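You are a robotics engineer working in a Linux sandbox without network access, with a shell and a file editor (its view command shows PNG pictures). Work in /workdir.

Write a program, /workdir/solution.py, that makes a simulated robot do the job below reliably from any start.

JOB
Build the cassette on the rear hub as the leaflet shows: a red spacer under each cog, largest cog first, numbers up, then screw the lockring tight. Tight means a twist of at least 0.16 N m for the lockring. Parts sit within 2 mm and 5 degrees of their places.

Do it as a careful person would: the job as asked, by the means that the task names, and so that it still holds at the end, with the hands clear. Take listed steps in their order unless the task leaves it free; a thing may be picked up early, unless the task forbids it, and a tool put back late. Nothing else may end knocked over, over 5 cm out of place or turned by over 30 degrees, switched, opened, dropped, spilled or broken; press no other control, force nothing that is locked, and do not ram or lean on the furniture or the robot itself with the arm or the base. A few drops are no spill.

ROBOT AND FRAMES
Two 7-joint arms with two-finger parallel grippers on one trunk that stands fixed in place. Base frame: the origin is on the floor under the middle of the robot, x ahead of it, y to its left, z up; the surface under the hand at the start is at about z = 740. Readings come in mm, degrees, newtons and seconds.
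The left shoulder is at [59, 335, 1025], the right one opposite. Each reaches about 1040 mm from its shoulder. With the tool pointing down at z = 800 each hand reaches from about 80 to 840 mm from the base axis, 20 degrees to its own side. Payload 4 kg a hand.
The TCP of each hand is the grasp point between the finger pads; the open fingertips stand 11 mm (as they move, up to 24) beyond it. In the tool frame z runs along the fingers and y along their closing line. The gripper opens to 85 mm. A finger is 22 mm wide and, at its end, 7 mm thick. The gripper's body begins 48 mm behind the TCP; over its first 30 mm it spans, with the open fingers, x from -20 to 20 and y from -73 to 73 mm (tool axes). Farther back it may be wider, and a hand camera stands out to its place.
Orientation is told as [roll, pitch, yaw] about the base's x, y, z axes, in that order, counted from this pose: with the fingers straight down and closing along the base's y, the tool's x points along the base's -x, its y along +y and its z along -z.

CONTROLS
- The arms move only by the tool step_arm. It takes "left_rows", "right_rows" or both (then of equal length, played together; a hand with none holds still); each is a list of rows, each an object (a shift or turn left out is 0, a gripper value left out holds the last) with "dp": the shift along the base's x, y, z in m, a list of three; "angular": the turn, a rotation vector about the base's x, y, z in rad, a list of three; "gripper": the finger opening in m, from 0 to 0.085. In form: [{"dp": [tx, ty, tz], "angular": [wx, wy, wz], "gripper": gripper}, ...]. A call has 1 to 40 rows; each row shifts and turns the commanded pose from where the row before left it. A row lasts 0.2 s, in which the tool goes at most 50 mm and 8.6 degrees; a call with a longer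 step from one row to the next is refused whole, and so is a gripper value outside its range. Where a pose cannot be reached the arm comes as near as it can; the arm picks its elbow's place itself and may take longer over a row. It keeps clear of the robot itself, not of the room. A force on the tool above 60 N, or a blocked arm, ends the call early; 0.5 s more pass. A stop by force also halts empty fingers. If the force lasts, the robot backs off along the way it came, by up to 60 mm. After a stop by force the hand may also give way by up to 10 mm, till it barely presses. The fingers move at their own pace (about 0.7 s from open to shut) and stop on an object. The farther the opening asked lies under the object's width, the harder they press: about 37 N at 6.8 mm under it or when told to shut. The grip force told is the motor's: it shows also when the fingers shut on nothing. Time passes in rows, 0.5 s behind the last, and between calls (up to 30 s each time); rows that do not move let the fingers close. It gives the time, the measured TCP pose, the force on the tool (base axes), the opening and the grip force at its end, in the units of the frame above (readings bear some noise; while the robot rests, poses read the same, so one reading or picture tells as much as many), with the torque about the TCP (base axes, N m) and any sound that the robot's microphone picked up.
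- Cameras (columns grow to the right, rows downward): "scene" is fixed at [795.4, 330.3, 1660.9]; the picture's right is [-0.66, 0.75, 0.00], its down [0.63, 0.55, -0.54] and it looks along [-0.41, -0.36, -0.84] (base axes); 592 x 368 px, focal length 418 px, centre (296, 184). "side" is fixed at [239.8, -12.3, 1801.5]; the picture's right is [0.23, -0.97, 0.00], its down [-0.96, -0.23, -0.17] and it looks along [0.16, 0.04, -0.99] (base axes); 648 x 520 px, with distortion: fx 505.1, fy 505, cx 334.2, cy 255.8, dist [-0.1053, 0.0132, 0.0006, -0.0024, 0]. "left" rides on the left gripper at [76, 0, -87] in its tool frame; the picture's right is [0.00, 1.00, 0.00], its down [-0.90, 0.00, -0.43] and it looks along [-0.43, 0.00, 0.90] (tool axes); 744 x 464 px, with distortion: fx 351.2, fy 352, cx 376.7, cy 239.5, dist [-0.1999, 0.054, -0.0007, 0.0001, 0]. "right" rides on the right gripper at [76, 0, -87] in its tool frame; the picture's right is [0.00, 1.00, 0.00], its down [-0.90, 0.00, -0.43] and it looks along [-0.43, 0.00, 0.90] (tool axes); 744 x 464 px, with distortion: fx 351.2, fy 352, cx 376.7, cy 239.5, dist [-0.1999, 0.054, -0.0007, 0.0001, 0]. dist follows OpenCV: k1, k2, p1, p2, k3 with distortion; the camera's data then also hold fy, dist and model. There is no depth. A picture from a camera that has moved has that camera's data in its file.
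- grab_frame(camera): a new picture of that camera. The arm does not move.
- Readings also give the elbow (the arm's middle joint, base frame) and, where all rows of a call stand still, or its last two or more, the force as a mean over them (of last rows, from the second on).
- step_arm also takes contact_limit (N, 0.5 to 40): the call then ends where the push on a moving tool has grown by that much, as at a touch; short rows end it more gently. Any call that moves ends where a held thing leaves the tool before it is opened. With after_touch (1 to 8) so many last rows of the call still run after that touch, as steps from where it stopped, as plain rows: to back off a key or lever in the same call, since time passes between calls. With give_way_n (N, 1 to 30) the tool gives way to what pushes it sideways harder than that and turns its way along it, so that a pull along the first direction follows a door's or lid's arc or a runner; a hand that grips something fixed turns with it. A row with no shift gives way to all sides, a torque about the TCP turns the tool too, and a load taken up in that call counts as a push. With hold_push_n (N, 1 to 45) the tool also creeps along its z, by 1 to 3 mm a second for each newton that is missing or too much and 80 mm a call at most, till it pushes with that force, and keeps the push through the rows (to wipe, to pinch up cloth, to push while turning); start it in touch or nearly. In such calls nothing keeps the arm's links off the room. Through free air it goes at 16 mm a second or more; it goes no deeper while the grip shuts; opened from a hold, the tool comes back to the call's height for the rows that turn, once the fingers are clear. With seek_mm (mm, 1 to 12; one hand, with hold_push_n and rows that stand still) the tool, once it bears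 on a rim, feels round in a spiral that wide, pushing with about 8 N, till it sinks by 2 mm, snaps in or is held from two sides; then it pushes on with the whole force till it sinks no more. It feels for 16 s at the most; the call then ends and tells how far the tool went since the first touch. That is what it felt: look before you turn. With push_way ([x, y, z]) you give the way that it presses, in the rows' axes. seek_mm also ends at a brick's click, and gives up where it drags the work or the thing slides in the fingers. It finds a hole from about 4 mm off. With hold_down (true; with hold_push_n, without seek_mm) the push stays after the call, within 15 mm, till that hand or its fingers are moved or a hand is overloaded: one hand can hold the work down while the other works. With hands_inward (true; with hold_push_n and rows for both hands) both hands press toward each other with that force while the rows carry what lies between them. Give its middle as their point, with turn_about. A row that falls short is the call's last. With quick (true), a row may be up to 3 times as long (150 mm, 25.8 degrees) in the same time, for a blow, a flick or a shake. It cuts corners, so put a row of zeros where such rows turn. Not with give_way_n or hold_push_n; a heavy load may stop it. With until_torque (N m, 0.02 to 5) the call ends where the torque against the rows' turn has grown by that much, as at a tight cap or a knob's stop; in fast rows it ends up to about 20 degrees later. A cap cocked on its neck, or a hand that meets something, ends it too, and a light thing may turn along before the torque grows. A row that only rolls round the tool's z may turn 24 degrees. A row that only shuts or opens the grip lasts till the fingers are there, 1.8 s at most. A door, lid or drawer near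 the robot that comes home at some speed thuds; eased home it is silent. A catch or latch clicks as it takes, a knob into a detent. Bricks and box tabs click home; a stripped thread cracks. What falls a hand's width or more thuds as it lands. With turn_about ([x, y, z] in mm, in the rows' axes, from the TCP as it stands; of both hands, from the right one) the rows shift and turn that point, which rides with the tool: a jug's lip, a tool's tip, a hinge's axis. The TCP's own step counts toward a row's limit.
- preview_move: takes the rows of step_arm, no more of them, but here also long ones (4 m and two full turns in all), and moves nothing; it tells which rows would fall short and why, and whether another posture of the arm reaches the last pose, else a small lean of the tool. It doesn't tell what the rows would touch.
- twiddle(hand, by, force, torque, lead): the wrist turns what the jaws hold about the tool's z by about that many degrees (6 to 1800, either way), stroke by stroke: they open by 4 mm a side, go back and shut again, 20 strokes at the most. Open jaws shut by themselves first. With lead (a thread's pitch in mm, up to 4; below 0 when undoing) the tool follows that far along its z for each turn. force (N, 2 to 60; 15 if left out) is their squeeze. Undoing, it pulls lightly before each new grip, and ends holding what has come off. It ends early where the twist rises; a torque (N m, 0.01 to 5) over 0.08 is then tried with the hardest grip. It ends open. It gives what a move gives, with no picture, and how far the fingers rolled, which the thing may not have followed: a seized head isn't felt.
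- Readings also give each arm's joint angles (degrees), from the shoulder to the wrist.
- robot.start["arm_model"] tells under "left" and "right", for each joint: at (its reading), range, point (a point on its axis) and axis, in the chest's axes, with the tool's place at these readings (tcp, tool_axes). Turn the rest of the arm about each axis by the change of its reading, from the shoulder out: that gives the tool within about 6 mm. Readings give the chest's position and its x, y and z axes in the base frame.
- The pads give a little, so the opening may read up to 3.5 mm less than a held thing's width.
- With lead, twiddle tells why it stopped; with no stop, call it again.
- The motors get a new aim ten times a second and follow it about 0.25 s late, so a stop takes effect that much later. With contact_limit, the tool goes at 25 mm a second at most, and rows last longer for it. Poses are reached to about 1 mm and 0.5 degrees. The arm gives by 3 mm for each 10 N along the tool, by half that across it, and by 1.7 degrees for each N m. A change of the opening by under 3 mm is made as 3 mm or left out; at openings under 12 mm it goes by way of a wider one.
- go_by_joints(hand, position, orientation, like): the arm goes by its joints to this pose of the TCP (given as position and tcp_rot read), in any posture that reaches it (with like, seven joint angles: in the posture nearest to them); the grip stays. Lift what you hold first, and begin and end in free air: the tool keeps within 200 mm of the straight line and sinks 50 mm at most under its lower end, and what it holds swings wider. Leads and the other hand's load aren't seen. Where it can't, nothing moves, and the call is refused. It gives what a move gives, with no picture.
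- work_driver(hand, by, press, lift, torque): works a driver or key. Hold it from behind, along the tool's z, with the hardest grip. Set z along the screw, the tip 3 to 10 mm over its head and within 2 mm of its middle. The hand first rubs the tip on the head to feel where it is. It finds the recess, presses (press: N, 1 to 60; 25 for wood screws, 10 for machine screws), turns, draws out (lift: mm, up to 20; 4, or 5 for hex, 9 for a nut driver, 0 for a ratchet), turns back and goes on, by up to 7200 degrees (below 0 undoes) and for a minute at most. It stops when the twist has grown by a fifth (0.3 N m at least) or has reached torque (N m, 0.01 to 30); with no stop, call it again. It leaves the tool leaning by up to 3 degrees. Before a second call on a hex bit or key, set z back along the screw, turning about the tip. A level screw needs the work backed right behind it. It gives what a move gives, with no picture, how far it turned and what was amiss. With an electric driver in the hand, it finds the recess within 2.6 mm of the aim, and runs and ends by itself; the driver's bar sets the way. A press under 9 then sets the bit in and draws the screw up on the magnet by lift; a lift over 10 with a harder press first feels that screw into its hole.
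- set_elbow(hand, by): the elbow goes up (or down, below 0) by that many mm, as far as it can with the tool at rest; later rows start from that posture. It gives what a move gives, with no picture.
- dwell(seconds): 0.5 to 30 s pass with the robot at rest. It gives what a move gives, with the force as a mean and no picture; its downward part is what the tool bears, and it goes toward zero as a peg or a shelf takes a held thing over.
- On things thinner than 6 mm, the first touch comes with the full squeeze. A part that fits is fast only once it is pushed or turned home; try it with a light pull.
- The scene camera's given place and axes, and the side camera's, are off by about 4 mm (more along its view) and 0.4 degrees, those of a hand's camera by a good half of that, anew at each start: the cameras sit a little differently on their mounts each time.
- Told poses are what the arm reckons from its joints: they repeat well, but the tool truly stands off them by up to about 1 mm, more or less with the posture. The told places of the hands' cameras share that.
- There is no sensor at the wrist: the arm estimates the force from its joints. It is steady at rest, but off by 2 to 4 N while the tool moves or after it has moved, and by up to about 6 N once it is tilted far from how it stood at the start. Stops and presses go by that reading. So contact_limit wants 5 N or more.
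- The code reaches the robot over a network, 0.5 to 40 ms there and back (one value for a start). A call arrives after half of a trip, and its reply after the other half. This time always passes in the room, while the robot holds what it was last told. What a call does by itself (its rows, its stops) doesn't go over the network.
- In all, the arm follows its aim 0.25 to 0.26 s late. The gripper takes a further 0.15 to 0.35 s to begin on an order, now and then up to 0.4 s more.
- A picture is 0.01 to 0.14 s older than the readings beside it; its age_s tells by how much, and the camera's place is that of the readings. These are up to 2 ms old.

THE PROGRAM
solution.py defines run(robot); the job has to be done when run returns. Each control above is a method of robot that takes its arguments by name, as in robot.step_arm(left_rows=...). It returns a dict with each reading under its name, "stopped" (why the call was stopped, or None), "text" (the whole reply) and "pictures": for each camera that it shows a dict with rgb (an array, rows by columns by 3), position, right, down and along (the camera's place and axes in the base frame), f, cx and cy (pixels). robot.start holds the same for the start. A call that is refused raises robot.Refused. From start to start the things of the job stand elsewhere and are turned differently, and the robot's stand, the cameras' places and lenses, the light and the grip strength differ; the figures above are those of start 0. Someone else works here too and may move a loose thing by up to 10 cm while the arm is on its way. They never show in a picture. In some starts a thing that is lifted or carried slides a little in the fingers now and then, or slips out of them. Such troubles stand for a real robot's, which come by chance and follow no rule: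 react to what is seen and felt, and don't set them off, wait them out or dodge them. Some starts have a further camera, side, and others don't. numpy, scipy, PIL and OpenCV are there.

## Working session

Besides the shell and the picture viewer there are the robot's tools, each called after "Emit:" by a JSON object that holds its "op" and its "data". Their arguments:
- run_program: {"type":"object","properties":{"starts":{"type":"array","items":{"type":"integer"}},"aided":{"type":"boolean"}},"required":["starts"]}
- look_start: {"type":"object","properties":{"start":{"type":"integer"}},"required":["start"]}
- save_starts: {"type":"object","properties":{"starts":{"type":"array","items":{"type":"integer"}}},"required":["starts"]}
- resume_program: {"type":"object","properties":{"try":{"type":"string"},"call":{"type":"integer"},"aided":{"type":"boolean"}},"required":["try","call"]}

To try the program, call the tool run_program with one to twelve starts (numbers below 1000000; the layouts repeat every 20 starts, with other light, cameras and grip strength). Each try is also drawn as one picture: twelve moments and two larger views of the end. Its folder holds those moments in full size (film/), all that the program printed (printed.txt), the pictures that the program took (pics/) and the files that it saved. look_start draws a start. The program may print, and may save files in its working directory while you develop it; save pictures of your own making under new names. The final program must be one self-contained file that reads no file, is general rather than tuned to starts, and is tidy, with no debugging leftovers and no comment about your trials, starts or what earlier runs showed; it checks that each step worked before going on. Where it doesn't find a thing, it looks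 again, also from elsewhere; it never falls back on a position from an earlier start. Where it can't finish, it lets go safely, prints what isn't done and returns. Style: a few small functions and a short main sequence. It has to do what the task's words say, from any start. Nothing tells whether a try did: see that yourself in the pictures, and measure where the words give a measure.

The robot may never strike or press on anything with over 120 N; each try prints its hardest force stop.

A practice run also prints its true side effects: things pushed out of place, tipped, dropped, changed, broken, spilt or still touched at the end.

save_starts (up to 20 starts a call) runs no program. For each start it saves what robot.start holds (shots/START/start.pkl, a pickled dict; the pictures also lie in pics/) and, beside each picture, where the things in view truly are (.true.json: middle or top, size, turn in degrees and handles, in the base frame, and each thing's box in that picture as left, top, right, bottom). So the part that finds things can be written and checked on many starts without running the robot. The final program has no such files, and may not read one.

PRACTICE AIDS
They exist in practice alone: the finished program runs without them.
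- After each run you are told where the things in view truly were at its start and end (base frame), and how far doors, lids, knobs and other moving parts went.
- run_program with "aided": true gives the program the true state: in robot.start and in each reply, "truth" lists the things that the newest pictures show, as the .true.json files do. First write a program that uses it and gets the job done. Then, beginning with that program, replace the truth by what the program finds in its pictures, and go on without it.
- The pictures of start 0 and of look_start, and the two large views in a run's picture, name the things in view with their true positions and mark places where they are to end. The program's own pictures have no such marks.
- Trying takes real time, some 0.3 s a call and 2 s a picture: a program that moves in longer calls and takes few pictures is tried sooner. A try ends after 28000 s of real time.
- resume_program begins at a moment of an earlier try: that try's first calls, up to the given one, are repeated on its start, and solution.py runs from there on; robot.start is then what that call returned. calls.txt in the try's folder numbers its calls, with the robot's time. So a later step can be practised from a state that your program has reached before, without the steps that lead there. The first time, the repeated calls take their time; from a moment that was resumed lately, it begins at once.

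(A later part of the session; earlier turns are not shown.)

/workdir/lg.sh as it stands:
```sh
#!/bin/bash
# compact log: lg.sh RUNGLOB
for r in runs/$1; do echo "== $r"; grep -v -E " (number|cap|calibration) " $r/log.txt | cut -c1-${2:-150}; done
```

```bash
cd /workdir; ls; ls runs | tail -15; wc -l src/*; cp -r src src_074 2>/dev/null; cat final.sh build.sh
```

```text
build.sh
common.py
crop.py
dev.py
dv.py
e.py
e1.py
e10.py
e11.py
e12.py
e13.py
e14.py
e15.py
e16.py
e17.py
e18.py
e2.py
e3.py
e4.py
e5.py
e6.py
e7.py
e8.py
e9.py
ed.py
edit1.py
edit2.py
edit3.py
final.sh
final_064.py
geo.py
inhand.pkl
lg.sh
mk.sh
mkres.py
mkset.py
mont.py
pics
runs
set.pkl
shots
solution.py
sp.pkl
src
src_039
src_054
src_060
src_061
src_068
st1.py
st2.py
st3.py
start0
t1.py
t10.py
t11.py
t12.py
t13.py
t14.py
t15.py
t2.py
t20.py
t21.py
t22.py
t3.py
t4.py
t5.py
t6.py
t7.py
t8.py
t9.py
tail.py
unused.py
v
x.py
x1.py
x2.py
x3.py
x4.py
x5.py
x6.py
x7.py
x8.py
x9.py
xcoax.py
xdrop.py
xlib.py
xx.py
072_start310
072_start311
073_start2754
074_start3000
074_start3021
074_start3042
074_start3063
074_start3084
074_start3105
074_start3126
074_start3147
074_start3168
074_start3189
074_start3210
074_start3231
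   71 src/a_head.py
   62 src/b_shapes.py
  134 src/c_vision.py
  163 src/d_hand.py
  221 src/e_find.py
  143 src/f_grasp.py
  437 src/g_steps.py
 1231 total
#!/bin/bash
# the program without its notes
cd /workdir; cat src/[a-z]_*.py | grep -v -E '^\s*note\(' > ${1:-solution.py}
python -c "import ast;ast.parse(open('${1:-solution.py}').read())"; wc -l ${1:-solution.py}; grep -n 'note\b' ${1:-solution.py}
#!/bin/bash
# usage: build.sh [dev tail]
cd /workdir; cat src/[a-z]_*.py $1 > solution.py; python -c "import ast;ast.parse(open('solution.py').read())"; wc -l solution.py
```

```bash
cd /workdir; grep -h twists runs/074*/log.txt | cut -c1-200; ./lg.sh '074_start3126' 200 | head -80
```

```text
  963 p100 twists -0.05 0.02 [0.1, -0.05, 0.29, -0.21, -0.05, -0.09, 0.12] [524.1, 1.2, 911.2]
 1046 p100 twists 0.4 0.31 [0.45, 0.03, -0.01, 0.38, 0.46, 0.4, 0.47] [524.7, 1.6, 911.2]
 1125 p100 twists 0.28 0.36 [0.45, 0.59, 0.48, 0.28, 0.27, 0.28, 0.14] [523.5, 1.8, 911.0]
  898 p94 twists 0.02 0.02 [0.04, -0.03, 0.07, 0.0, -0.02, 0.02, 0.03] [575.3, 50.5, 912.2]
  982 p94 twists 0.45 0.46 [0.45, 0.45, 0.44, 0.52, 0.49, 0.36, 0.51] [574.7, 50.5, 911.6]
  863 p88 twists 0.05 0.06 [0.1, 0.04, -0.02, 0.05, 0.12, -0.02, 0.14] [626.2, 49.1, 911.0]
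  947 p88 twists 0.23 0.21 [0.38, 0.13, 0.05, 0.23, 0.28, 0.26, 0.15] [626.4, 50.7, 911.9]
 1073 p88 twists 0.19 0.22 [0.39, 0.17, 0.13, 0.12, 0.29, 0.23, 0.19] [624.8, 50.9, 911.1]
  846 p90 twists 0.08 0.07 [0.11, 0.06, 0.08, 0.0, 0.21, -0.07, 0.11] [476.0, -49.9, 911.1]
  948 p90 twists 0.22 0.2 [0.11, 0.22, 0.18, 0.26, 0.3, 0.11, 0.24] [475.8, -49.6, 910.0]
 1051 p90 twists 0.18 0.19 [0.02, 0.11, 0.18, 0.4, 0.29, 0.06, 0.24] [476.2, -49.6, 911.1]
  893 p93 twists 0.04 0.04 [0.05, 0.21, -0.03, -0.04, 0.13, -0.09, 0.04] [426.0, -50.5, 909.1]
  994 p93 twists 0.31 0.34 [0.46, 0.13, 0.43, 0.31, 0.25, 0.48, 0.31] [425.7, -50.8, 909.6]
  948 p95 twists 0.02 -0.01 [0.12, -0.06, 0.05, -0.27, -0.07, 0.02, 0.15] [575.0, 50.2, 912.0]
 1029 p95 twists 0.25 0.25 [0.21, 0.25, 0.43, 0.24, 0.26, 0.14, 0.25] [575.5, 49.8, 912.5]
 1108 p95 twists 0.25 0.25 [0.38, 0.02, 0.38, 0.23, 0.25, 0.17, 0.3] [575.6, 50.3, 911.6]
  945 p100 twists 0.03 0.01 [-0.04, 0.08, 0.07, 0.03, 0.01, -0.11, 0.06] [426.2, 50.0, 911.1]
 1032 p100 twists 0.24 0.23 [0.0, 0.24, 0.24, 0.21, 0.44, 0.07, 0.38] [426.8, 49.3, 911.9]
 1146 p100 twists 0.27 0.25 [0.27, 0.44, 0.17, 0.04, 0.19, 0.28, 0.34] [425.6, 49.4, 911.0]
  877 p91 twists 0.04 0.04 [0.03, -0.01, 0.05, 0.14, 0.05, 0.04, -0.03] [524.8, 100.4, 911.8]
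  956 p91 twists 0.44 0.41 [0.51, 0.35, 0.44, 0.44, 0.05, 0.59, 0.52] [524.9, 100.1, 911.7]
  978 p97 twists -0.02 0.02 [-0.03, 0.14, 0.07, -0.03, -0.12, 0.15, -0.02] [474.9, 49.6, 911.0]
 1056 p97 twists 0.38 0.41 [0.38, 0.54, 0.33, 0.57, 0.29, 0.42, 0.33] [475.5, 50.0, 911.8]
  906 p96 twists -0.03 0.01 [0.02, -0.03, -0.13, 0.17, -0.1, 0.16, -0.03] [526.1, 0.1, 910.6]
  987 p96 twists 0.32 0.3 [0.4, 0.4, 0.39, 0.32, 0.06, 0.31, 0.19] [526.0, 0.2, 911.1]
 1064 p96 twists 0.34 0.32 [0.47, 0.22, 0.2, 0.46, 0.22, 0.34, 0.36] [525.5, 0.7, 910.4]
  959 p98 twists -0.04 -0.02 [0.15, -0.09, 0.03, 0.02, -0.12, -0.04, -0.09] [625.9, -50.0, 911.4]
 1044 p98 twists 0.32 0.33 [0.33, 0.35, 0.19, 0.63, 0.32, 0.27, 0.2] [626.4, -50.7, 910.4]
 1123 p98 twists 0.35 0.37 [0.48, 0.23, 0.35, 0.58, 0.39, 0.3, 0.26] [626.6, -50.1, 912.0]
  874 p87 twists -0.06 -0.03 [-0.06, -0.06, -0.09, -0.12, 0.1, 0.09, -0.07] [424.9, -99.3, 911.9]
  976 p87 twists 0.49 0.45 [0.28, 0.58, 0.49, 0.35, 0.55, 0.26, 0.64] [425.4, -99.5, 912.4]
== runs/074_start3126
   65 p13 found spacer 1 [341.5, 48.3, 752.1]/[0.1, 0.6, -0.1] 0.92
   65 p13 found 14T cog [360.5, 151.9, 763.3]/[-0.1, 0.1, -0.4] 0.88
   65 p13 found 13T cog [359.5, -53.4, 762.6]/[-0.4, 0.1, -0.3] 0.88
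   65 p13 found lockring [448.3, -47.6, 754.1]/[-1.9, 0.9, -0.1] 0.87
   65 p13 found 19T cog [532.0, 137.9, 763.4]/[0.1, 0.0, 18.5] 0.86
   65 p13 found spacer 2 [272.6, 48.7, 752.3]/[0.0, 0.2, -0.0] 0.85
   65 p13 found spacer 3 [273.1, 118.6, 752.4]/[-1.4, 3.2, -0.0] 0.83
   65 p13 found spacer 4 [272.2, -21.1, 752.0]/[-0.7, 0.4, -0.1] 0.83
   65 p13 found 21T cog [468.5, 233.9, 762.9]/[0.1, 0.0, -0.4] 0.81
   65 p13 found 16T cog [464.6, -140.6, 762.3]/[-0.7, -0.3, -0.4] 0.81
   65 p13 found spacer 5 [273.4, 188.5, 752.0]/[-0.5, 0.7, 0.2] 0.79
   65 p13 found spacer 6 [271.9, -91.1, 751.9]/[-1.3, 0.1, 0.1] 0.79
   65 p13 found 15T cog [357.2, 246.6, 763.1]/[0.5, 0.1, -0.3] 0.79
   65 p13 found 12T cog [355.3, -148.7, 761.6]/[-0.9, -0.2, -0.3] 0.79
   65 p13 found spacer 7 [271.5, -160.8, 752.1]/[-1.2, -0.0, -0.1] 0.74
   65 p13 found spacer 8 [273.8, 258.7, 751.1]/[1.3, 0.6, -0.2] 0.73
   90 p14 found 17T cog [533.8, -38.0, 764.9]/[-0.0, -0.4, -21.1] 0.85
   90 p14 stock [424.6, 49.1, 894.6]/[0.0, 0.0, -0.4] 8
   97 p14 plan left [341.6, 48.3, 766.5]/[0.1, 0.6, -0.1] width 40.7 firm True cost 5.4
  102 p16 examine spacer 1 [341.2, 49.4, 757.9]/[-0.0, 0.0, -0.0] 0.85 [0.758091926574707, 0.8052454590797424]
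  102 p16 plan left [341.2, 49.4, 769.8]/[-0.0, 0.0, -0.0] width 40.7 firm True cost 3.86
  108 p16 picked [340.8, 49.0, 769.8]/[0.0, 0.4, 0.0] 41.2 [0.5, 0.2, 2.3]
  116 p17 load [0.5, -0.3, 5.2]/[0.0, 1.1, -0.0] 0.94
  118 p18 load [-0.1, -0.3, 0.5]/[-0.0, -0.5, -0.1] 0.96
  120 p18 aim [-0.3, 0.8, -1.4]/[-0.1, 0.1, -0.3]
  123 p18 depth 7.32 [1.6, 3.5, 3.5] tips False
  126 p18 down 28.62 [0.6, -0.3, -32.0]/[0.0, 0.1, 0.2]
  131 p19 seated [0.0, -0.1, 4.5]/[2.3, 0.6, 0.0] 0.47
  141 p19 pressed -39.48 [0.0, 3.2, 10.1]
  145 p20 seated [-0.1, 0.0, 0.4]/[-0.2, -0.8, 0.0] 0.55
  145 p20 ## on the hub: spacer 1
  145 p20 plan left [486.6, 242.5, 764.5]/[0.1, -0.0, 25.4] width 88.91 firm True cost 2.62
  150 p22 examine 21T cog [469.8, 234.8, 763.1]/[-0.0, 0.0, -0.4] 0.99 [1.0, 0.9754580855369568]
  150 p22 plan left [487.9, 243.3, 764.7]/[0.0, 0.0, 25.4] width 88.91 firm True cost 2.61
  160 p22 picked [486.8, 242.9, 766.8]/[0.0, -0.3, 25.1] 86.8 [5.5, 4.4, -0.4]
  169 p23 load [-0.8, -0.4, -0.2]/[-0.2, 0.5, 1.3] 0.87
  172 p23 aim [-0.1, 0.6, -3.4]/[0.0, -0.0, -0.0]
  174 p23 depth 5.14 [0.8, 3.1, 6.5] tips False
  174 p24 load [-0.0, 0.4, 2.6]/[-6.9, 15.7, -0.9] 0.74
  174 p24 seen 3.26 [1.2, 0.6, -7.5]/[-6.8, 15.7, -0.8]
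  180 p25 load [-0.8, -1.1, 0.7]/[0.2, -0.3, -0.0] 0.69
  183 p25 aim [-0.5, -0.3, -2.2]/[-0.0, -0.0, 0.1]
  185 p25 depth 0.95 [1.6, -1.5, 2.9] tips False
  185 p26 load [-0.6, 0.0, 0.0]/[1.4, -0.9, 0.6] 0.66
  185 p26 seen 1.07 [-0.4, -0.4, -5.3]/[1.4, -0.8, 0.7]
  188 p26 aim [1.8, 0.5, -2.7]/[-0.3, 0.3, -0.1]
  190 p26 depth 3.34 [0.6, 0.3, 0.9] tips False
  190 p27 load [-0.6, -0.6, 2.6]/[0.7, 3.6, 0.6] 0.69
  190 p27 seen 1.23 [1.6, -0.2, -5.4]/[0.7, 3.2, 0.5]
  193 p27 aim [-0.4, 0.4, -2.7]/[-0.1, 0.4, 0.2]
  196 p27 depth 2.52 [3.9, -1.7, 2.2] tips False
  196 p28 load [-1.4, -0.1, -1.4]/[2.6, -15.2, -0.6] 0.71
  196 p28 seen 4.0 [-0.8, 0.1, -8.2]/[2.3, -15.4, -0.7]
  201 p28 ## 21T cog: it slipped out of the fingers
  203 p29 seated [0.2, -0.1, 5.4]/[2.3, 4.7, 15.9] 0.15
  204 p30 hanging [-8.2, -1.1, -11.0]/[-4.2, -49.7, 21.4] 0.63
  226 p30 steered [-1.0, 0.3, -19.5]/[-0.1, -0.0, 87.6] [2.0, -0.4, 0.5] None
  230 p31 seated [-0.0, -0.1, 0.1]/[-0.0, 0.4, -0.2] 0.89
  230 p31 ## on the hub: 21T cog
  233 p31 plan right [273.7, -160.5, 768.5]/[-1.2, 10.0, -0.3] width 40.7 firm True cost 6.44
  237 p33 examine spacer 2 [275.3, -157.2, 755.5]/[-0.0, 0.0, -0.2] 0.9 [0.8235743641853333, 0.9143006801605225]
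  237 p33 plan right [277.6, -157.2, 767.9]/[-0.0, 10.0, -0.2] width 40.7 firm True cost 5.04
  245 p33 picked [278.0, -156.9, 768.0]/[0.0, 9.9, -0.5] 40.9 [1.9, -1.8, 4.2]
  254 p34 load [-0.1, 0.1, 1.5]/[0.1, 0.9, 0.0] 1.0
  256 p34 aim [-0.1, 0.2, -2.3]/[0.4, 0.4, 0.3]
  258 p34 depth 6.12 [2.3, 0.6, 1.5] tips False
  261 p34 down 23.32 [0.7, 0.4, -26.7]/[0.1, -0.1, 0.2]
  266 p35 seated [0.3, -0.1, 6.1]/[-3.4, -0.9, 0.0] 0.6
  276 p35 pressed -35.48 [-0.2, -2.4, 10.0]
  280 p36 seated [0.3, 0.0, 0.9]/[-2.1, -0.8, 0.0] 0.58
  280 p36 ## on the hub: spacer 2
  284 p36 plan left [532.0, 137.9, 766.5]/[0.1, 0.0, 18.5] width 80.86 firm True cost 2.85
  288 p38 examine 19T cog [534.6, 138.5, 762.8]/[-0.0, 0.0, 18.6] 0.99 [1.0, 0.9624173641204834]
  288 p38 plan left [534.6, 138.5, 766.0]/[-0.0, 0.0, 18.6] width 80.86 firm True cost 2.85
  295 p38 picked [534.2, 138.6, 766.9]/[-0.3, -0.3, 18.7] 80.9 [1.7, -0.3, 3.1]
  303 p39 load [1.0, 0.6, -1.0]/[0.5, 0.3, 0.1] 0.76
  306 p39 aim [-0.0, -0.5, -2.5]/[0.0, -0.3, -0.1]
  308 p39 depth 7.41 [2.0, -1.9, 1.1] tips False
  312 p39 down 25.41 [0.2, 0.0, -29.6]/[0.1, 0.1, 0.2]
```

```bash
cd /workdir; ./final.sh; sed -n 1,430p solution.py
```

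```text
1208 solution.py
"""Build a bicycle cassette on the rear hub: eight spacers, eight cogs and the lockring.

Lengths are in mm, angles in degrees, and poses are 4 x 4 matrices in the base frame.
A part's frame lies in the middle of its upper face; a cog's number is on its -x side.
"""
from collections import namedtuple
from contextlib import suppress
from itertools import chain, product

import cv2
import numpy as np
from scipy.optimize import least_squares
from scipy.spatial.transform import Rotation

TABLE_Z = 744.0           # top of the kit's mat, roughly; measured once the hub is found
TOOTH_COUNTS = (21, 19, 17, 16, 15, 14, 13, 12)
# Heights on the hub, from the end of its axle.
CAP_TOP, SPLINE_TOP, SPLINE_SEAT, STAND_FOOT = -4.3, -6.0, -42.0, -150.0
# How far behind the hub, in the kit's frame, the lockring's post and the leaflet stand.
LOCKRING_POST, LEAFLET_FOOT = 117.0, 182.0
SPACER_THICKNESS = 2.62
WIDE_OPEN = 85.0
WEDGE_OFFSET = 20.0       # how far off its middle the jaws wedge a cog that is wider than they open
SHALLOW_GRIP, DEEP_GRIP = 4.4, 8.5      # how far the fingertips go past the middle of a rim
TIGHT_TWIST = 0.17        # N m, with a margin over the 0.16 asked for
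BORE_RADIUS = 16.85
# How far off the axle, and how tilted, a cog may hang on the splines' ends.
HANGS = ((1, 8), (3, 25), (5, 33), (9, 33), (7, 40), (11, 40), (9, 47), (14, 47))
LYING_LEVEL = (8, 8, 8, .01, .01)       # slack of a fit that keeps a part from tilting
UP = np.array([0.0, 0.0, 1.0])


class Trouble(Exception):
    """A step did not work."""


# ---------------------------------------------------------------- poses

def frame(position=(0, 0, 0), axes=np.eye(3)):
    pose = np.eye(4)
    pose[:3, :3], pose[:3, 3] = axes, position
    return pose


def shift(x=0.0, y=0.0, z=0.0):
    return frame((x, y, z))


def turn(order, *angles):
    return frame(axes=Rotation.from_euler(order, np.squeeze(angles), degrees=True).as_matrix())


def heading(way):
    """The level frame whose x runs along a direction."""
    return turn('z', np.degrees(np.arctan2(way[1], way[0])))


def apply(pose, points):
    """Points of a frame (or of a stack of frames) in the parent frame."""
    return points @ np.swapaxes(pose[..., :3, :3], -1, -2) + pose[..., None, :3, 3]


def tilt_of(pose):
    return np.degrees(np.arccos(np.minimum(np.abs(pose[..., 2, 2]), 1)))


def spokes(count):
    angles = np.arange(count) * 2 * np.pi / count
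    return np.column_stack([np.cos(angles), np.sin(angles), np.zeros(count)])


# ---------------------------------------------------------------- the parts

def circle(radius, side, wall=0.0, z=0.0, count=48):
    """Edge rows (point, normal away from the material, depth of the wall below it)."""
    out = spokes(count)
    return np.column_stack([out * radius + UP * z, out * side, np.full(count, wall)])


def cog_edges(teeth, pitch_radius):
    """Edge rows of a cog for a half-inch chain with a bore of nine splines."""
    half = np.array([[2.2, -3.25, -.57, .82], [3.55, -1.65, -.9, .44], [4.5, .5, -.93, .37]])
    gullet = np.vstack([half, half * [-1, 1, -1, 1], [0, -3.9, 0, 1]])
    rows = np.zeros((len(gullet), 7))
    rows[:, [0, 1, 3, 4]] = gullet * [1, -1, 1, -1] - [0, pitch_radius, 0, 0]

    def around(rows, count, phase=0.0):
        turns = [turn('z', (k + phase) * 360 / count)[:3, :3] for k in range(count)]
        return np.vstack([np.column_stack([rows[:, :3] @ t.T, rows[:, 3:6] @ t.T, rows[:, 6]])
                          for t in turns])

    tip = np.array([[0, -pitch_radius - 2.5, 0, 0, -1, 0, 0]])
    return np.vstack([around(rows, teeth), around(tip, teeth, .5), circle(BORE_RADIUS, -1)])


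class Part:
    """A ring-shaped part: its looks, its size, and where it was last seen."""

    def __init__(self, name, look, edges, radius, band, thickness, teeth=0):
        self.name, self.look, self.edges = name, look, edges
        self.radius, self.band, self.thickness, self.teeth = radius, band, thickness, teeth
        self.spins = [turn('z', k * 120 / teeth) for k in (0, -1, 1)] if teeth else [np.eye(4)]
        self.too_wide = 2 * radius > WIDE_OPEN
        self.pose, self.home = None, None         # where it is, and where it stood in the kit
        self.keyed = False                        # whether its number was seen
        self.tried, self.doubted = [], []         # grasps tried, places where it was not

    @property
    def is_home(self):
        return np.linalg.norm((self.pose - self.home)[:3, 3]) < 9


def cog(teeth):
    pitch_radius = 6.35 / np.sin(np.pi / teeth)
    return Part(f'{teeth}T cog', 'bright', cog_edges(teeth, pitch_radius), pitch_radius + 2,
                (17.1, pitch_radius - 4.1), 1.8, teeth)


def spacer(number):
    edges = np.vstack([circle(20.5, 1, 2.4), circle(17.75, -1, 2.4)])
    return Part(f'spacer {number}', 'red', edges, 20.5, (17.75, 20.5), SPACER_THICKNESS)


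def lockring():
    edges = np.vstack([circle(20.2, 1, 3.8), circle(11.1, -1, 8, count=24)])
    return Part('lockring', 'dark', edges, 20, (10.6, 20), 10)


def axle_cap():
    edges = np.vstack([circle(8.3, 1, 1.65), circle(4.7, -1, -3.4)])
    return Part('hub', 'bright', edges, 8.5, (5, 8.5), 3)


# ---------------------------------------------------------------- seeing

class Picture:
    """A camera picture, with maps that are high on metal, red, dark, green and blue things."""

    def __init__(self, shot, mount_error=np.eye(4)):
        axes = np.column_stack([shot['right'], shot['down'], shot['along']])
        self.told = frame(shot['position'], axes)
        self.pose = self.told @ mount_error
        self.focal = np.array([shot['f'], shot.get('fy', shot['f'])])
        self.centre = np.array([shot['cx'], shot['cy']])
        self.dist = shot.get('dist', np.zeros(5))
        rgb = cv2.GaussianBlur(shot['rgb'].astype(np.float32), (0, 0), .6)
        r, g, b = np.log(rgb + .4 * np.median(rgb)).transpose(2, 0, 1)
        self.maps = {'bright': (r + 2 * b) / 3, 'red': r - g, 'dark': r + 1.5 * b - 3 * g,
                     'green': g - np.maximum(r, b), 'blue': b - (r + g) / 2}

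    def pixels(self, points):
        local = (points - self.pose[:3, 3]) @ self.pose[:3, :3]
        x, y = np.moveaxis(local[..., :2] / np.maximum(local[..., 2:], 1), -1, 0)
        k1, k2, p1, p2, k3 = self.dist
        r2 = np.minimum(x * x + y * y, 2.5)
        radial = 1 + r2 * (k1 + r2 * (k2 + r2 * k3))
        bent = [x * radial + 2 * p1 * x * y + p2 * (r2 + 2 * x * x),
                y * radial + 2 * p2 * x * y + p1 * (r2 + 2 * y * y)]
        return np.stack(bent, -1) * self.focal + self.centre

    def read(self, look, pixels):
        """A map's values at some pixels; outside the picture it goes on as at the border."""
        table = pixels.reshape(-1, pixels.shape[-2], 2).astype(np.float32)
        values = [cv2.remap(self.maps[look], table[i:i + 30000], None, cv2.INTER_LINEAR,
                            borderMode=cv2.BORDER_REPLICATE) for i in range(0, len(table), 30000)]
        return np.vstack(values).reshape(pixels.shape[:-1])

    def plan_view(self, look, middle, half, cell):
        """The map as seen from straight above on a level square, and that square's points."""
        steps = np.arange(-half, half + cell / 2, cell)
        grid = np.stack(np.meshgrid(steps, steps, 0, indexing='ij'), -1)[:, :, 0] + middle
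        pixels = self.pixels(grid)
        inside = ((pixels > 0) & (pixels < self.maps[look].shape[::-1])).all(-1)
        return np.where(inside, self.read(look, pixels), np.median(self.maps[look])), grid


def ring_spots(picture, part, middle, half, count):
    """The places near a point that look most like a ring of the part's colour and size."""
    cell = part.band[0] / 11
    view, grid = picture.plan_view(part.look, middle, half + 1.3 * part.radius, cell)
    band = cv2.dilate(view, np.ones((3, 3)))
    radii = np.array([np.mean(part.band), .5 * part.band[0], 1.3 * part.radius]) / cell
    score = 0
    for way in spokes(16)[:, :2]:
        on, inside, outside = (np.roll(layer, -np.round(way * radius).astype(int), (0, 1))
                               for layer, radius in zip((band, view, view), radii))
        score = score + np.tanh(3 * (on - inside)) + np.tanh(3 * (on - outside))
    score = cv2.GaussianBlur(score, (0, 0), 1)
    peaks = (score == cv2.dilate(score, np.ones((9, 9))))
    peaks &= np.abs(grid - middle).max(-1) <= half
    return grid[peaks][np.argsort(-score[peaks])[:count]]


def edge_steps(picture, part, poses, reach):
    """For each pose and edge point: how sharply the map falls across it, at 13 offsets."""
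    points = apply(poses, part.edges[:, :3])
    normals = apply(poses, part.edges[:, 3:6]) - poses[:, None, :3, 3]
    axis = poses[:, None, :3, 2]
    sight = points - picture.pose[:3, 3]
    wall_shows = (sight * normals).sum(-1) * (sight * axis).sum(-1) > 0
    points = points - axis * (wall_shows * part.edges[:, 6])[..., None]
    here = picture.pixels(points)
    per_mm = picture.pixels(points + normals) - here
    pixel = np.linalg.norm(sight, axis=-1).mean() / picture.focal[0]
    offsets = np.linspace(-4 / 3, 4 / 3, 17) * max(reach, 2.5 * pixel)
    values = picture.read(part.look, here[:, :, None] + per_mm[:, :, None] * offsets[:, None])
    across = np.cross(np.cross(axis, normals), sight)
    across /= np.linalg.norm(across, axis=-1, keepdims=True)
    return values[..., :-4] - values[..., 4:], offsets[2:-2], points, normals, across


def fit(pictures, part, guesses, slack=(8, 8, 8, 25, 25), reach=4.0):
    """Draw each guessed pose onto the part's edges; gives the best pose and its match (0 to 1).

    slack tells how far the guesses may be off: along x, y, z and about x, y.
    """
    poses = start = np.array(guesses).reshape(-1, 4, 4)
    poses, swell = poses.copy(), np.zeros((len(poses), 1))
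    spin_slack = 30 if part.teeth else .1
    stiffness = np.diag(np.r_[slack[:3], np.radians([*slack[3:], spin_slack]), 1] ** -2.0)
    for span in reach * np.array([1, 1, .8, .6, .5, .4, .3, .25, .2, .2, .2]):
        turned = Rotation.from_matrix(poses[:, :3, :3] @ start[:, :3, :3].transpose(0, 2, 1))
        drift = np.hstack([(poses - start)[:, :3, 3], turned.as_rotvec(), swell])
        matrix, pull = stiffness, -drift @ stiffness
        for picture in pictures:
            steps, offsets, points, normals, across = edge_steps(picture, part, poses, span)
            sharp = np.maximum(steps, 1e-4) ** 3 * np.exp(-(offsets / offsets[-1]) ** 2)
            found = sharp @ offsets / sharp.sum(-1) - swell
            weight = 8 * np.clip(steps.max(-1) / .25, 0, 1) ** 2
            weight = weight / (offsets[-1] ** 2 + (2.5 * found) ** 2)
            slope = (across * normals).sum(-1, keepdims=True)
            rows = np.dstack([across, np.cross(points - poses[:, None, :3, 3], across), slope])
            matrix = matrix + np.einsum('sni,sn,snj->sij', rows, weight, rows, optimize=True)
            pull = pull + np.einsum('sni,sn->si', rows, weight * found * slope[..., 0])
        step = np.linalg.solve(matrix, pull[..., None])[..., 0]
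        poses[:, :3, :3] = Rotation.from_rotvec(step[:, 3:6]).as_matrix() @ poses[:, :3, :3]
        poses[:, :3, 3] += step[:, :3]
        swell = swell + step[:, 6:]
    match = np.mean([edge_match(picture, part, poses) for picture in pictures], 0)
    best = np.argmax(match - tilt_of(poses) / 400)
    return poses[best], match[best]


def edge_match(picture, part, poses):
    steps = edge_steps(picture, part, poses, 1.2)[0]
    own = steps[..., 5:8].max(-1) - .5 * np.maximum(steps[..., [0, -1]].max(-1), 0)
    return np.clip(own / .12, 0, 1).mean(-1)


def read_number(picture, part, pose):
    """A cog's pose turned by whole teeth to where its number is, or None if none shows."""
    height = min(6.8, .8 * (part.band[1] - part.band[0]) - .45)
    text = np.zeros((40, 140), np.uint8)
    for left, letter in zip((30, 56, 87), f'{part.teeth}T'):
        cv2.putText(text, letter, (left, 34), cv2.FONT_HERSHEY_SIMPLEX, 1.35, 255, 4)
    cell = height / 32
    blur = np.linalg.norm(pose[:3, 3] - picture.pose[:3, 3]) / picture.focal[0] / cell
    text = -cv2.GaussianBlur(text.astype(np.float32), (0, 0), max(blur, 2))[8:34, 14:126]
    down, right = np.mgrid[-17:17, -62:62] * cell
    patch = np.stack([.1 - np.mean(part.band) - down, -right, 0 * down], -1)
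    poses = [pose @ turn('z', k * 360 / part.teeth) for k in range(part.teeth)]
    scores = [cv2.matchTemplate(picture.read('bright', picture.pixels(apply(p, patch))), text,
                                cv2.TM_CCOEFF_NORMED).max() for p in poses]
    return poses[np.argmax(scores)] if max(scores) > .76 else None


# ---------------------------------------------------------------- the hands

TOOL_DOWN = turn('y', 180)
ARM_REACH, WRIST_TO_TCP = 715.0, 310.0


def finger_reach(opening):
    """How far the fingertips stand beyond the TCP; they swing forward as they shut."""
    return .89 * np.sqrt(57.15 ** 2 - (min(opening, WIDE_OPEN) / 2 - 4.9) ** 2) - 27.3


class Hand:
    """One arm with its gripper and camera."""

    def __init__(self, robot, side):
        self.robot, self.side, self.reply = robot, side, robot.start
        self.sign = 1 if side == 'left' else -1
        self.shoulder = np.add(robot.start['chest position'],
                               robot.start['arm_model'][side]['point'][1])
        self.mount_error = np.eye(4)
        self.hub = None          # the end of the axle, as this arm reckons it
        self.load = None         # pose of the held part in the tool frame

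    def reading(self, name):
        return self.reply[f'{self.side}_{name}']

    @property
    def pose(self):
        return shift(*self.reading('position')) @ turn('xyz', self.reading('tcp_rot')) @ TOOL_DOWN

    def look(self):
        shot = self.robot.grab_frame(camera=self.side)['pictures'][self.side]
        return Picture(shot, self.mount_error)

    def stretch(self, pose):
        return np.linalg.norm(pose[:3, 3] - WRIST_TO_TCP * pose[:3, 2] - self.shoulder)

    def bearing(self, point):
        return np.degrees(np.arctan2(*(point[:2] - self.shoulder[:2])[::-1]))

    def lean_and_roll(self, pose):
        """The tool's lean as a rotation vector, and its roll (0 to 360) from the wrist's stop."""
        axis = np.cross(UP, -pose[:3, 2])
        lean = axis / max(np.linalg.norm(axis), 1e-9) * np.arccos(np.clip(-pose[2, 2], -1, 1))
        level = Rotation.from_rotvec(-lean).as_matrix() @ (pose @ TOOL_DOWN)[:3, :3]
        yaw = np.degrees(np.arctan2(level[1, 0], level[0, 0]))
        return lean, (yaw - self.bearing(pose[:3, 3])) % 360

    def leaning(self, pose, offset=np.eye(4)):
        """A pose with an offset, tipped toward the shoulder as far as the reach demands."""
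        way = self.bearing(pose[:3, 3])
        for lean in range(0, 40, 2):
            tipped = frame(pose[:3, 3], (turn('zyz', -way, -lean, way) @ pose)[:3, :3]) @ offset
            if self.stretch(tipped) < ARM_REACH:
                break
        return tipped

    def down_at(self, point, roll, offset=np.eye(4)):
        upright = shift(*point) @ turn('z', roll + self.bearing(point)) @ TOOL_DOWN
        return self.leaning(upright, offset)

    def above(self, pose):
        """A pose drawn back along the fingers to above everything on the bench."""
        climb = max(0, self.hub[2, 3] + 45 - pose[2, 3])
        return self.leaning(pose @ shift(z=-climb / max(-pose[2, 2], .3)))

    def rows(self, goals, step, turn_step=7.5):
        """Rows from the present pose through the goals, round the way that the wrist can go."""
        rows, start = [], self.pose
        lean, roll = self.lean_and_roll(start)
        roll += 360 * round((180 - self.sign * self.reading('joint angles')[6] - roll) / 360)
        for goal in goals:
            new_lean, new_roll = self.lean_and_roll(goal)
            if abs((new_roll - roll + 180) % 360 - 180) < 20:
                new_roll += 360 * round((roll - new_roll) / 360)
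            yaws = roll + self.bearing(start[:3, 3]), new_roll + self.bearing(goal[:3, 3])
            way = goal[:3, 3] - start[:3, 3]
            angle = abs(yaws[1] - yaws[0]) + np.degrees(np.linalg.norm(new_lean - lean))
            count = int(max(np.linalg.norm(way) / step, angle / turn_step)) + 1
            leans = Rotation.from_rotvec(np.linspace(lean, new_lean, count + 1))
            spins = Rotation.from_rotvec(np.outer(np.radians(np.linspace(*yaws, count + 1)), UP))
            turns = leans * spins
            rows += [{'dp': (way / count / 1000).tolist(), 'angular': w.tolist()}
                     for w in (turns[1:] * turns[:-1].inv()).as_rotvec()]
            start, lean, roll = goal, new_lean, new_roll
        return rows

    def play(self, rows, **options):
        """Play rows; tells whether a touch ended them early."""
        for first in range(0, len(rows), 40):
            self.reply = self.robot.step_arm(**{f'{self.side}_rows': rows[first:first + 40]},
                                             **options)
            stopped = self.reply['stopped']
            if not stopped:
                continue
            if 'left the tool' in stopped and self.load is not None:
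                self.load = None
                raise Trouble('it slipped out of the fingers')
            if 'left the tool' not in stopped and not options:
                raise Trouble(stopped)
            return 'left the tool' not in stopped
        return False

    def can_reach(self, goals):
        rows = self.rows(goals, 150, 30)[:40]
        return 'fall short' not in self.robot.preview_move(**{f'{self.side}_rows': rows})['text']

    def move(self, goal, opening=None, step=None):
        for _ in range(3):
            rows = self.rows([goal], step or (45 if self.load is None else 25))
            if opening is not None:
                rows[0]['gripper'] = min(opening, WIDE_OPEN) / 1000
            self.play(rows + [{}])
            if np.linalg.norm((self.pose - goal)[:3, 3]) < 6:
                return
        raise Trouble(f'the {self.side} hand fell short of its goal')

    def feel(self, goal, step=4.0, force=8.0):
        """Move slowly toward a pose; tells whether something was touched on the way."""
        return self.play(self.rows([goal], step, 4), contact_limit=force)

    def grip(self, opening):
        """Open or shut the jaws, going on where rubbing fingertips end the call early."""
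        for _ in range(3):
            self.play([{'gripper': float(np.clip(opening, 0, WIDE_OPEN)) / 1000}, {}, {}])
            if not self.reply['stopped']:
                return

    def rise(self):
        if self.pose[2, 3] < self.hub[2, 3] + 40:
            self.move(self.above(self.pose))

    def travel(self, goal, opening=None):
        """Go to a pose over the top of things, unless it is close by."""
        ahead = np.linalg.inv(self.pose) @ goal
        if np.hypot(*ahead[:2, 3]) > 15 or np.trace(ahead[:3, :3]) < 2.96:
            self.rise()
            if goal[2, 3] < self.hub[2, 3] + 40:
                self.move(self.above(goal), opening)
        self.move(goal, opening)

    def is_twisted(self, limit):
        """Whether rolling the hand has dragged the elbow round, toward the shoulder's stops."""
        _, raised, swung, *_ = self.reading('joint angles')
        return abs(swung) > limit or raised < -limit / 4

    def park(self):
        """Go aside and bring the elbow back up over the arm."""
        x, y, z = self.hub[:3, 3]
        place = np.array([max(x - 130, 430), y + 380 * self.sign, z + 160])
        roll = np.clip(self.lean_and_roll(self.pose)[1], 40, 320)
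        with suppress(Trouble):
            if np.linalg.norm(self.pose[:3, 3] - place) > 30:
                self.travel(self.down_at(place, roll))
        with suppress(self.robot.Refused):
            if self.is_twisted(30) and self.pose[2, 3] > z + 120:
                first, last = -self.sign * self.bearing(place), self.sign * (180 - roll)
                self.reply = self.robot.go_by_joints(
                    hand=self.side, position=self.reading('position'),
                    orientation=self.reading('tcp_rot'),
                    like=[float(angle) for angle in (first, 20, 0, 80, 0, 80, last)])


# ---------------------------------------------------------------- finding the hub and the parts
```

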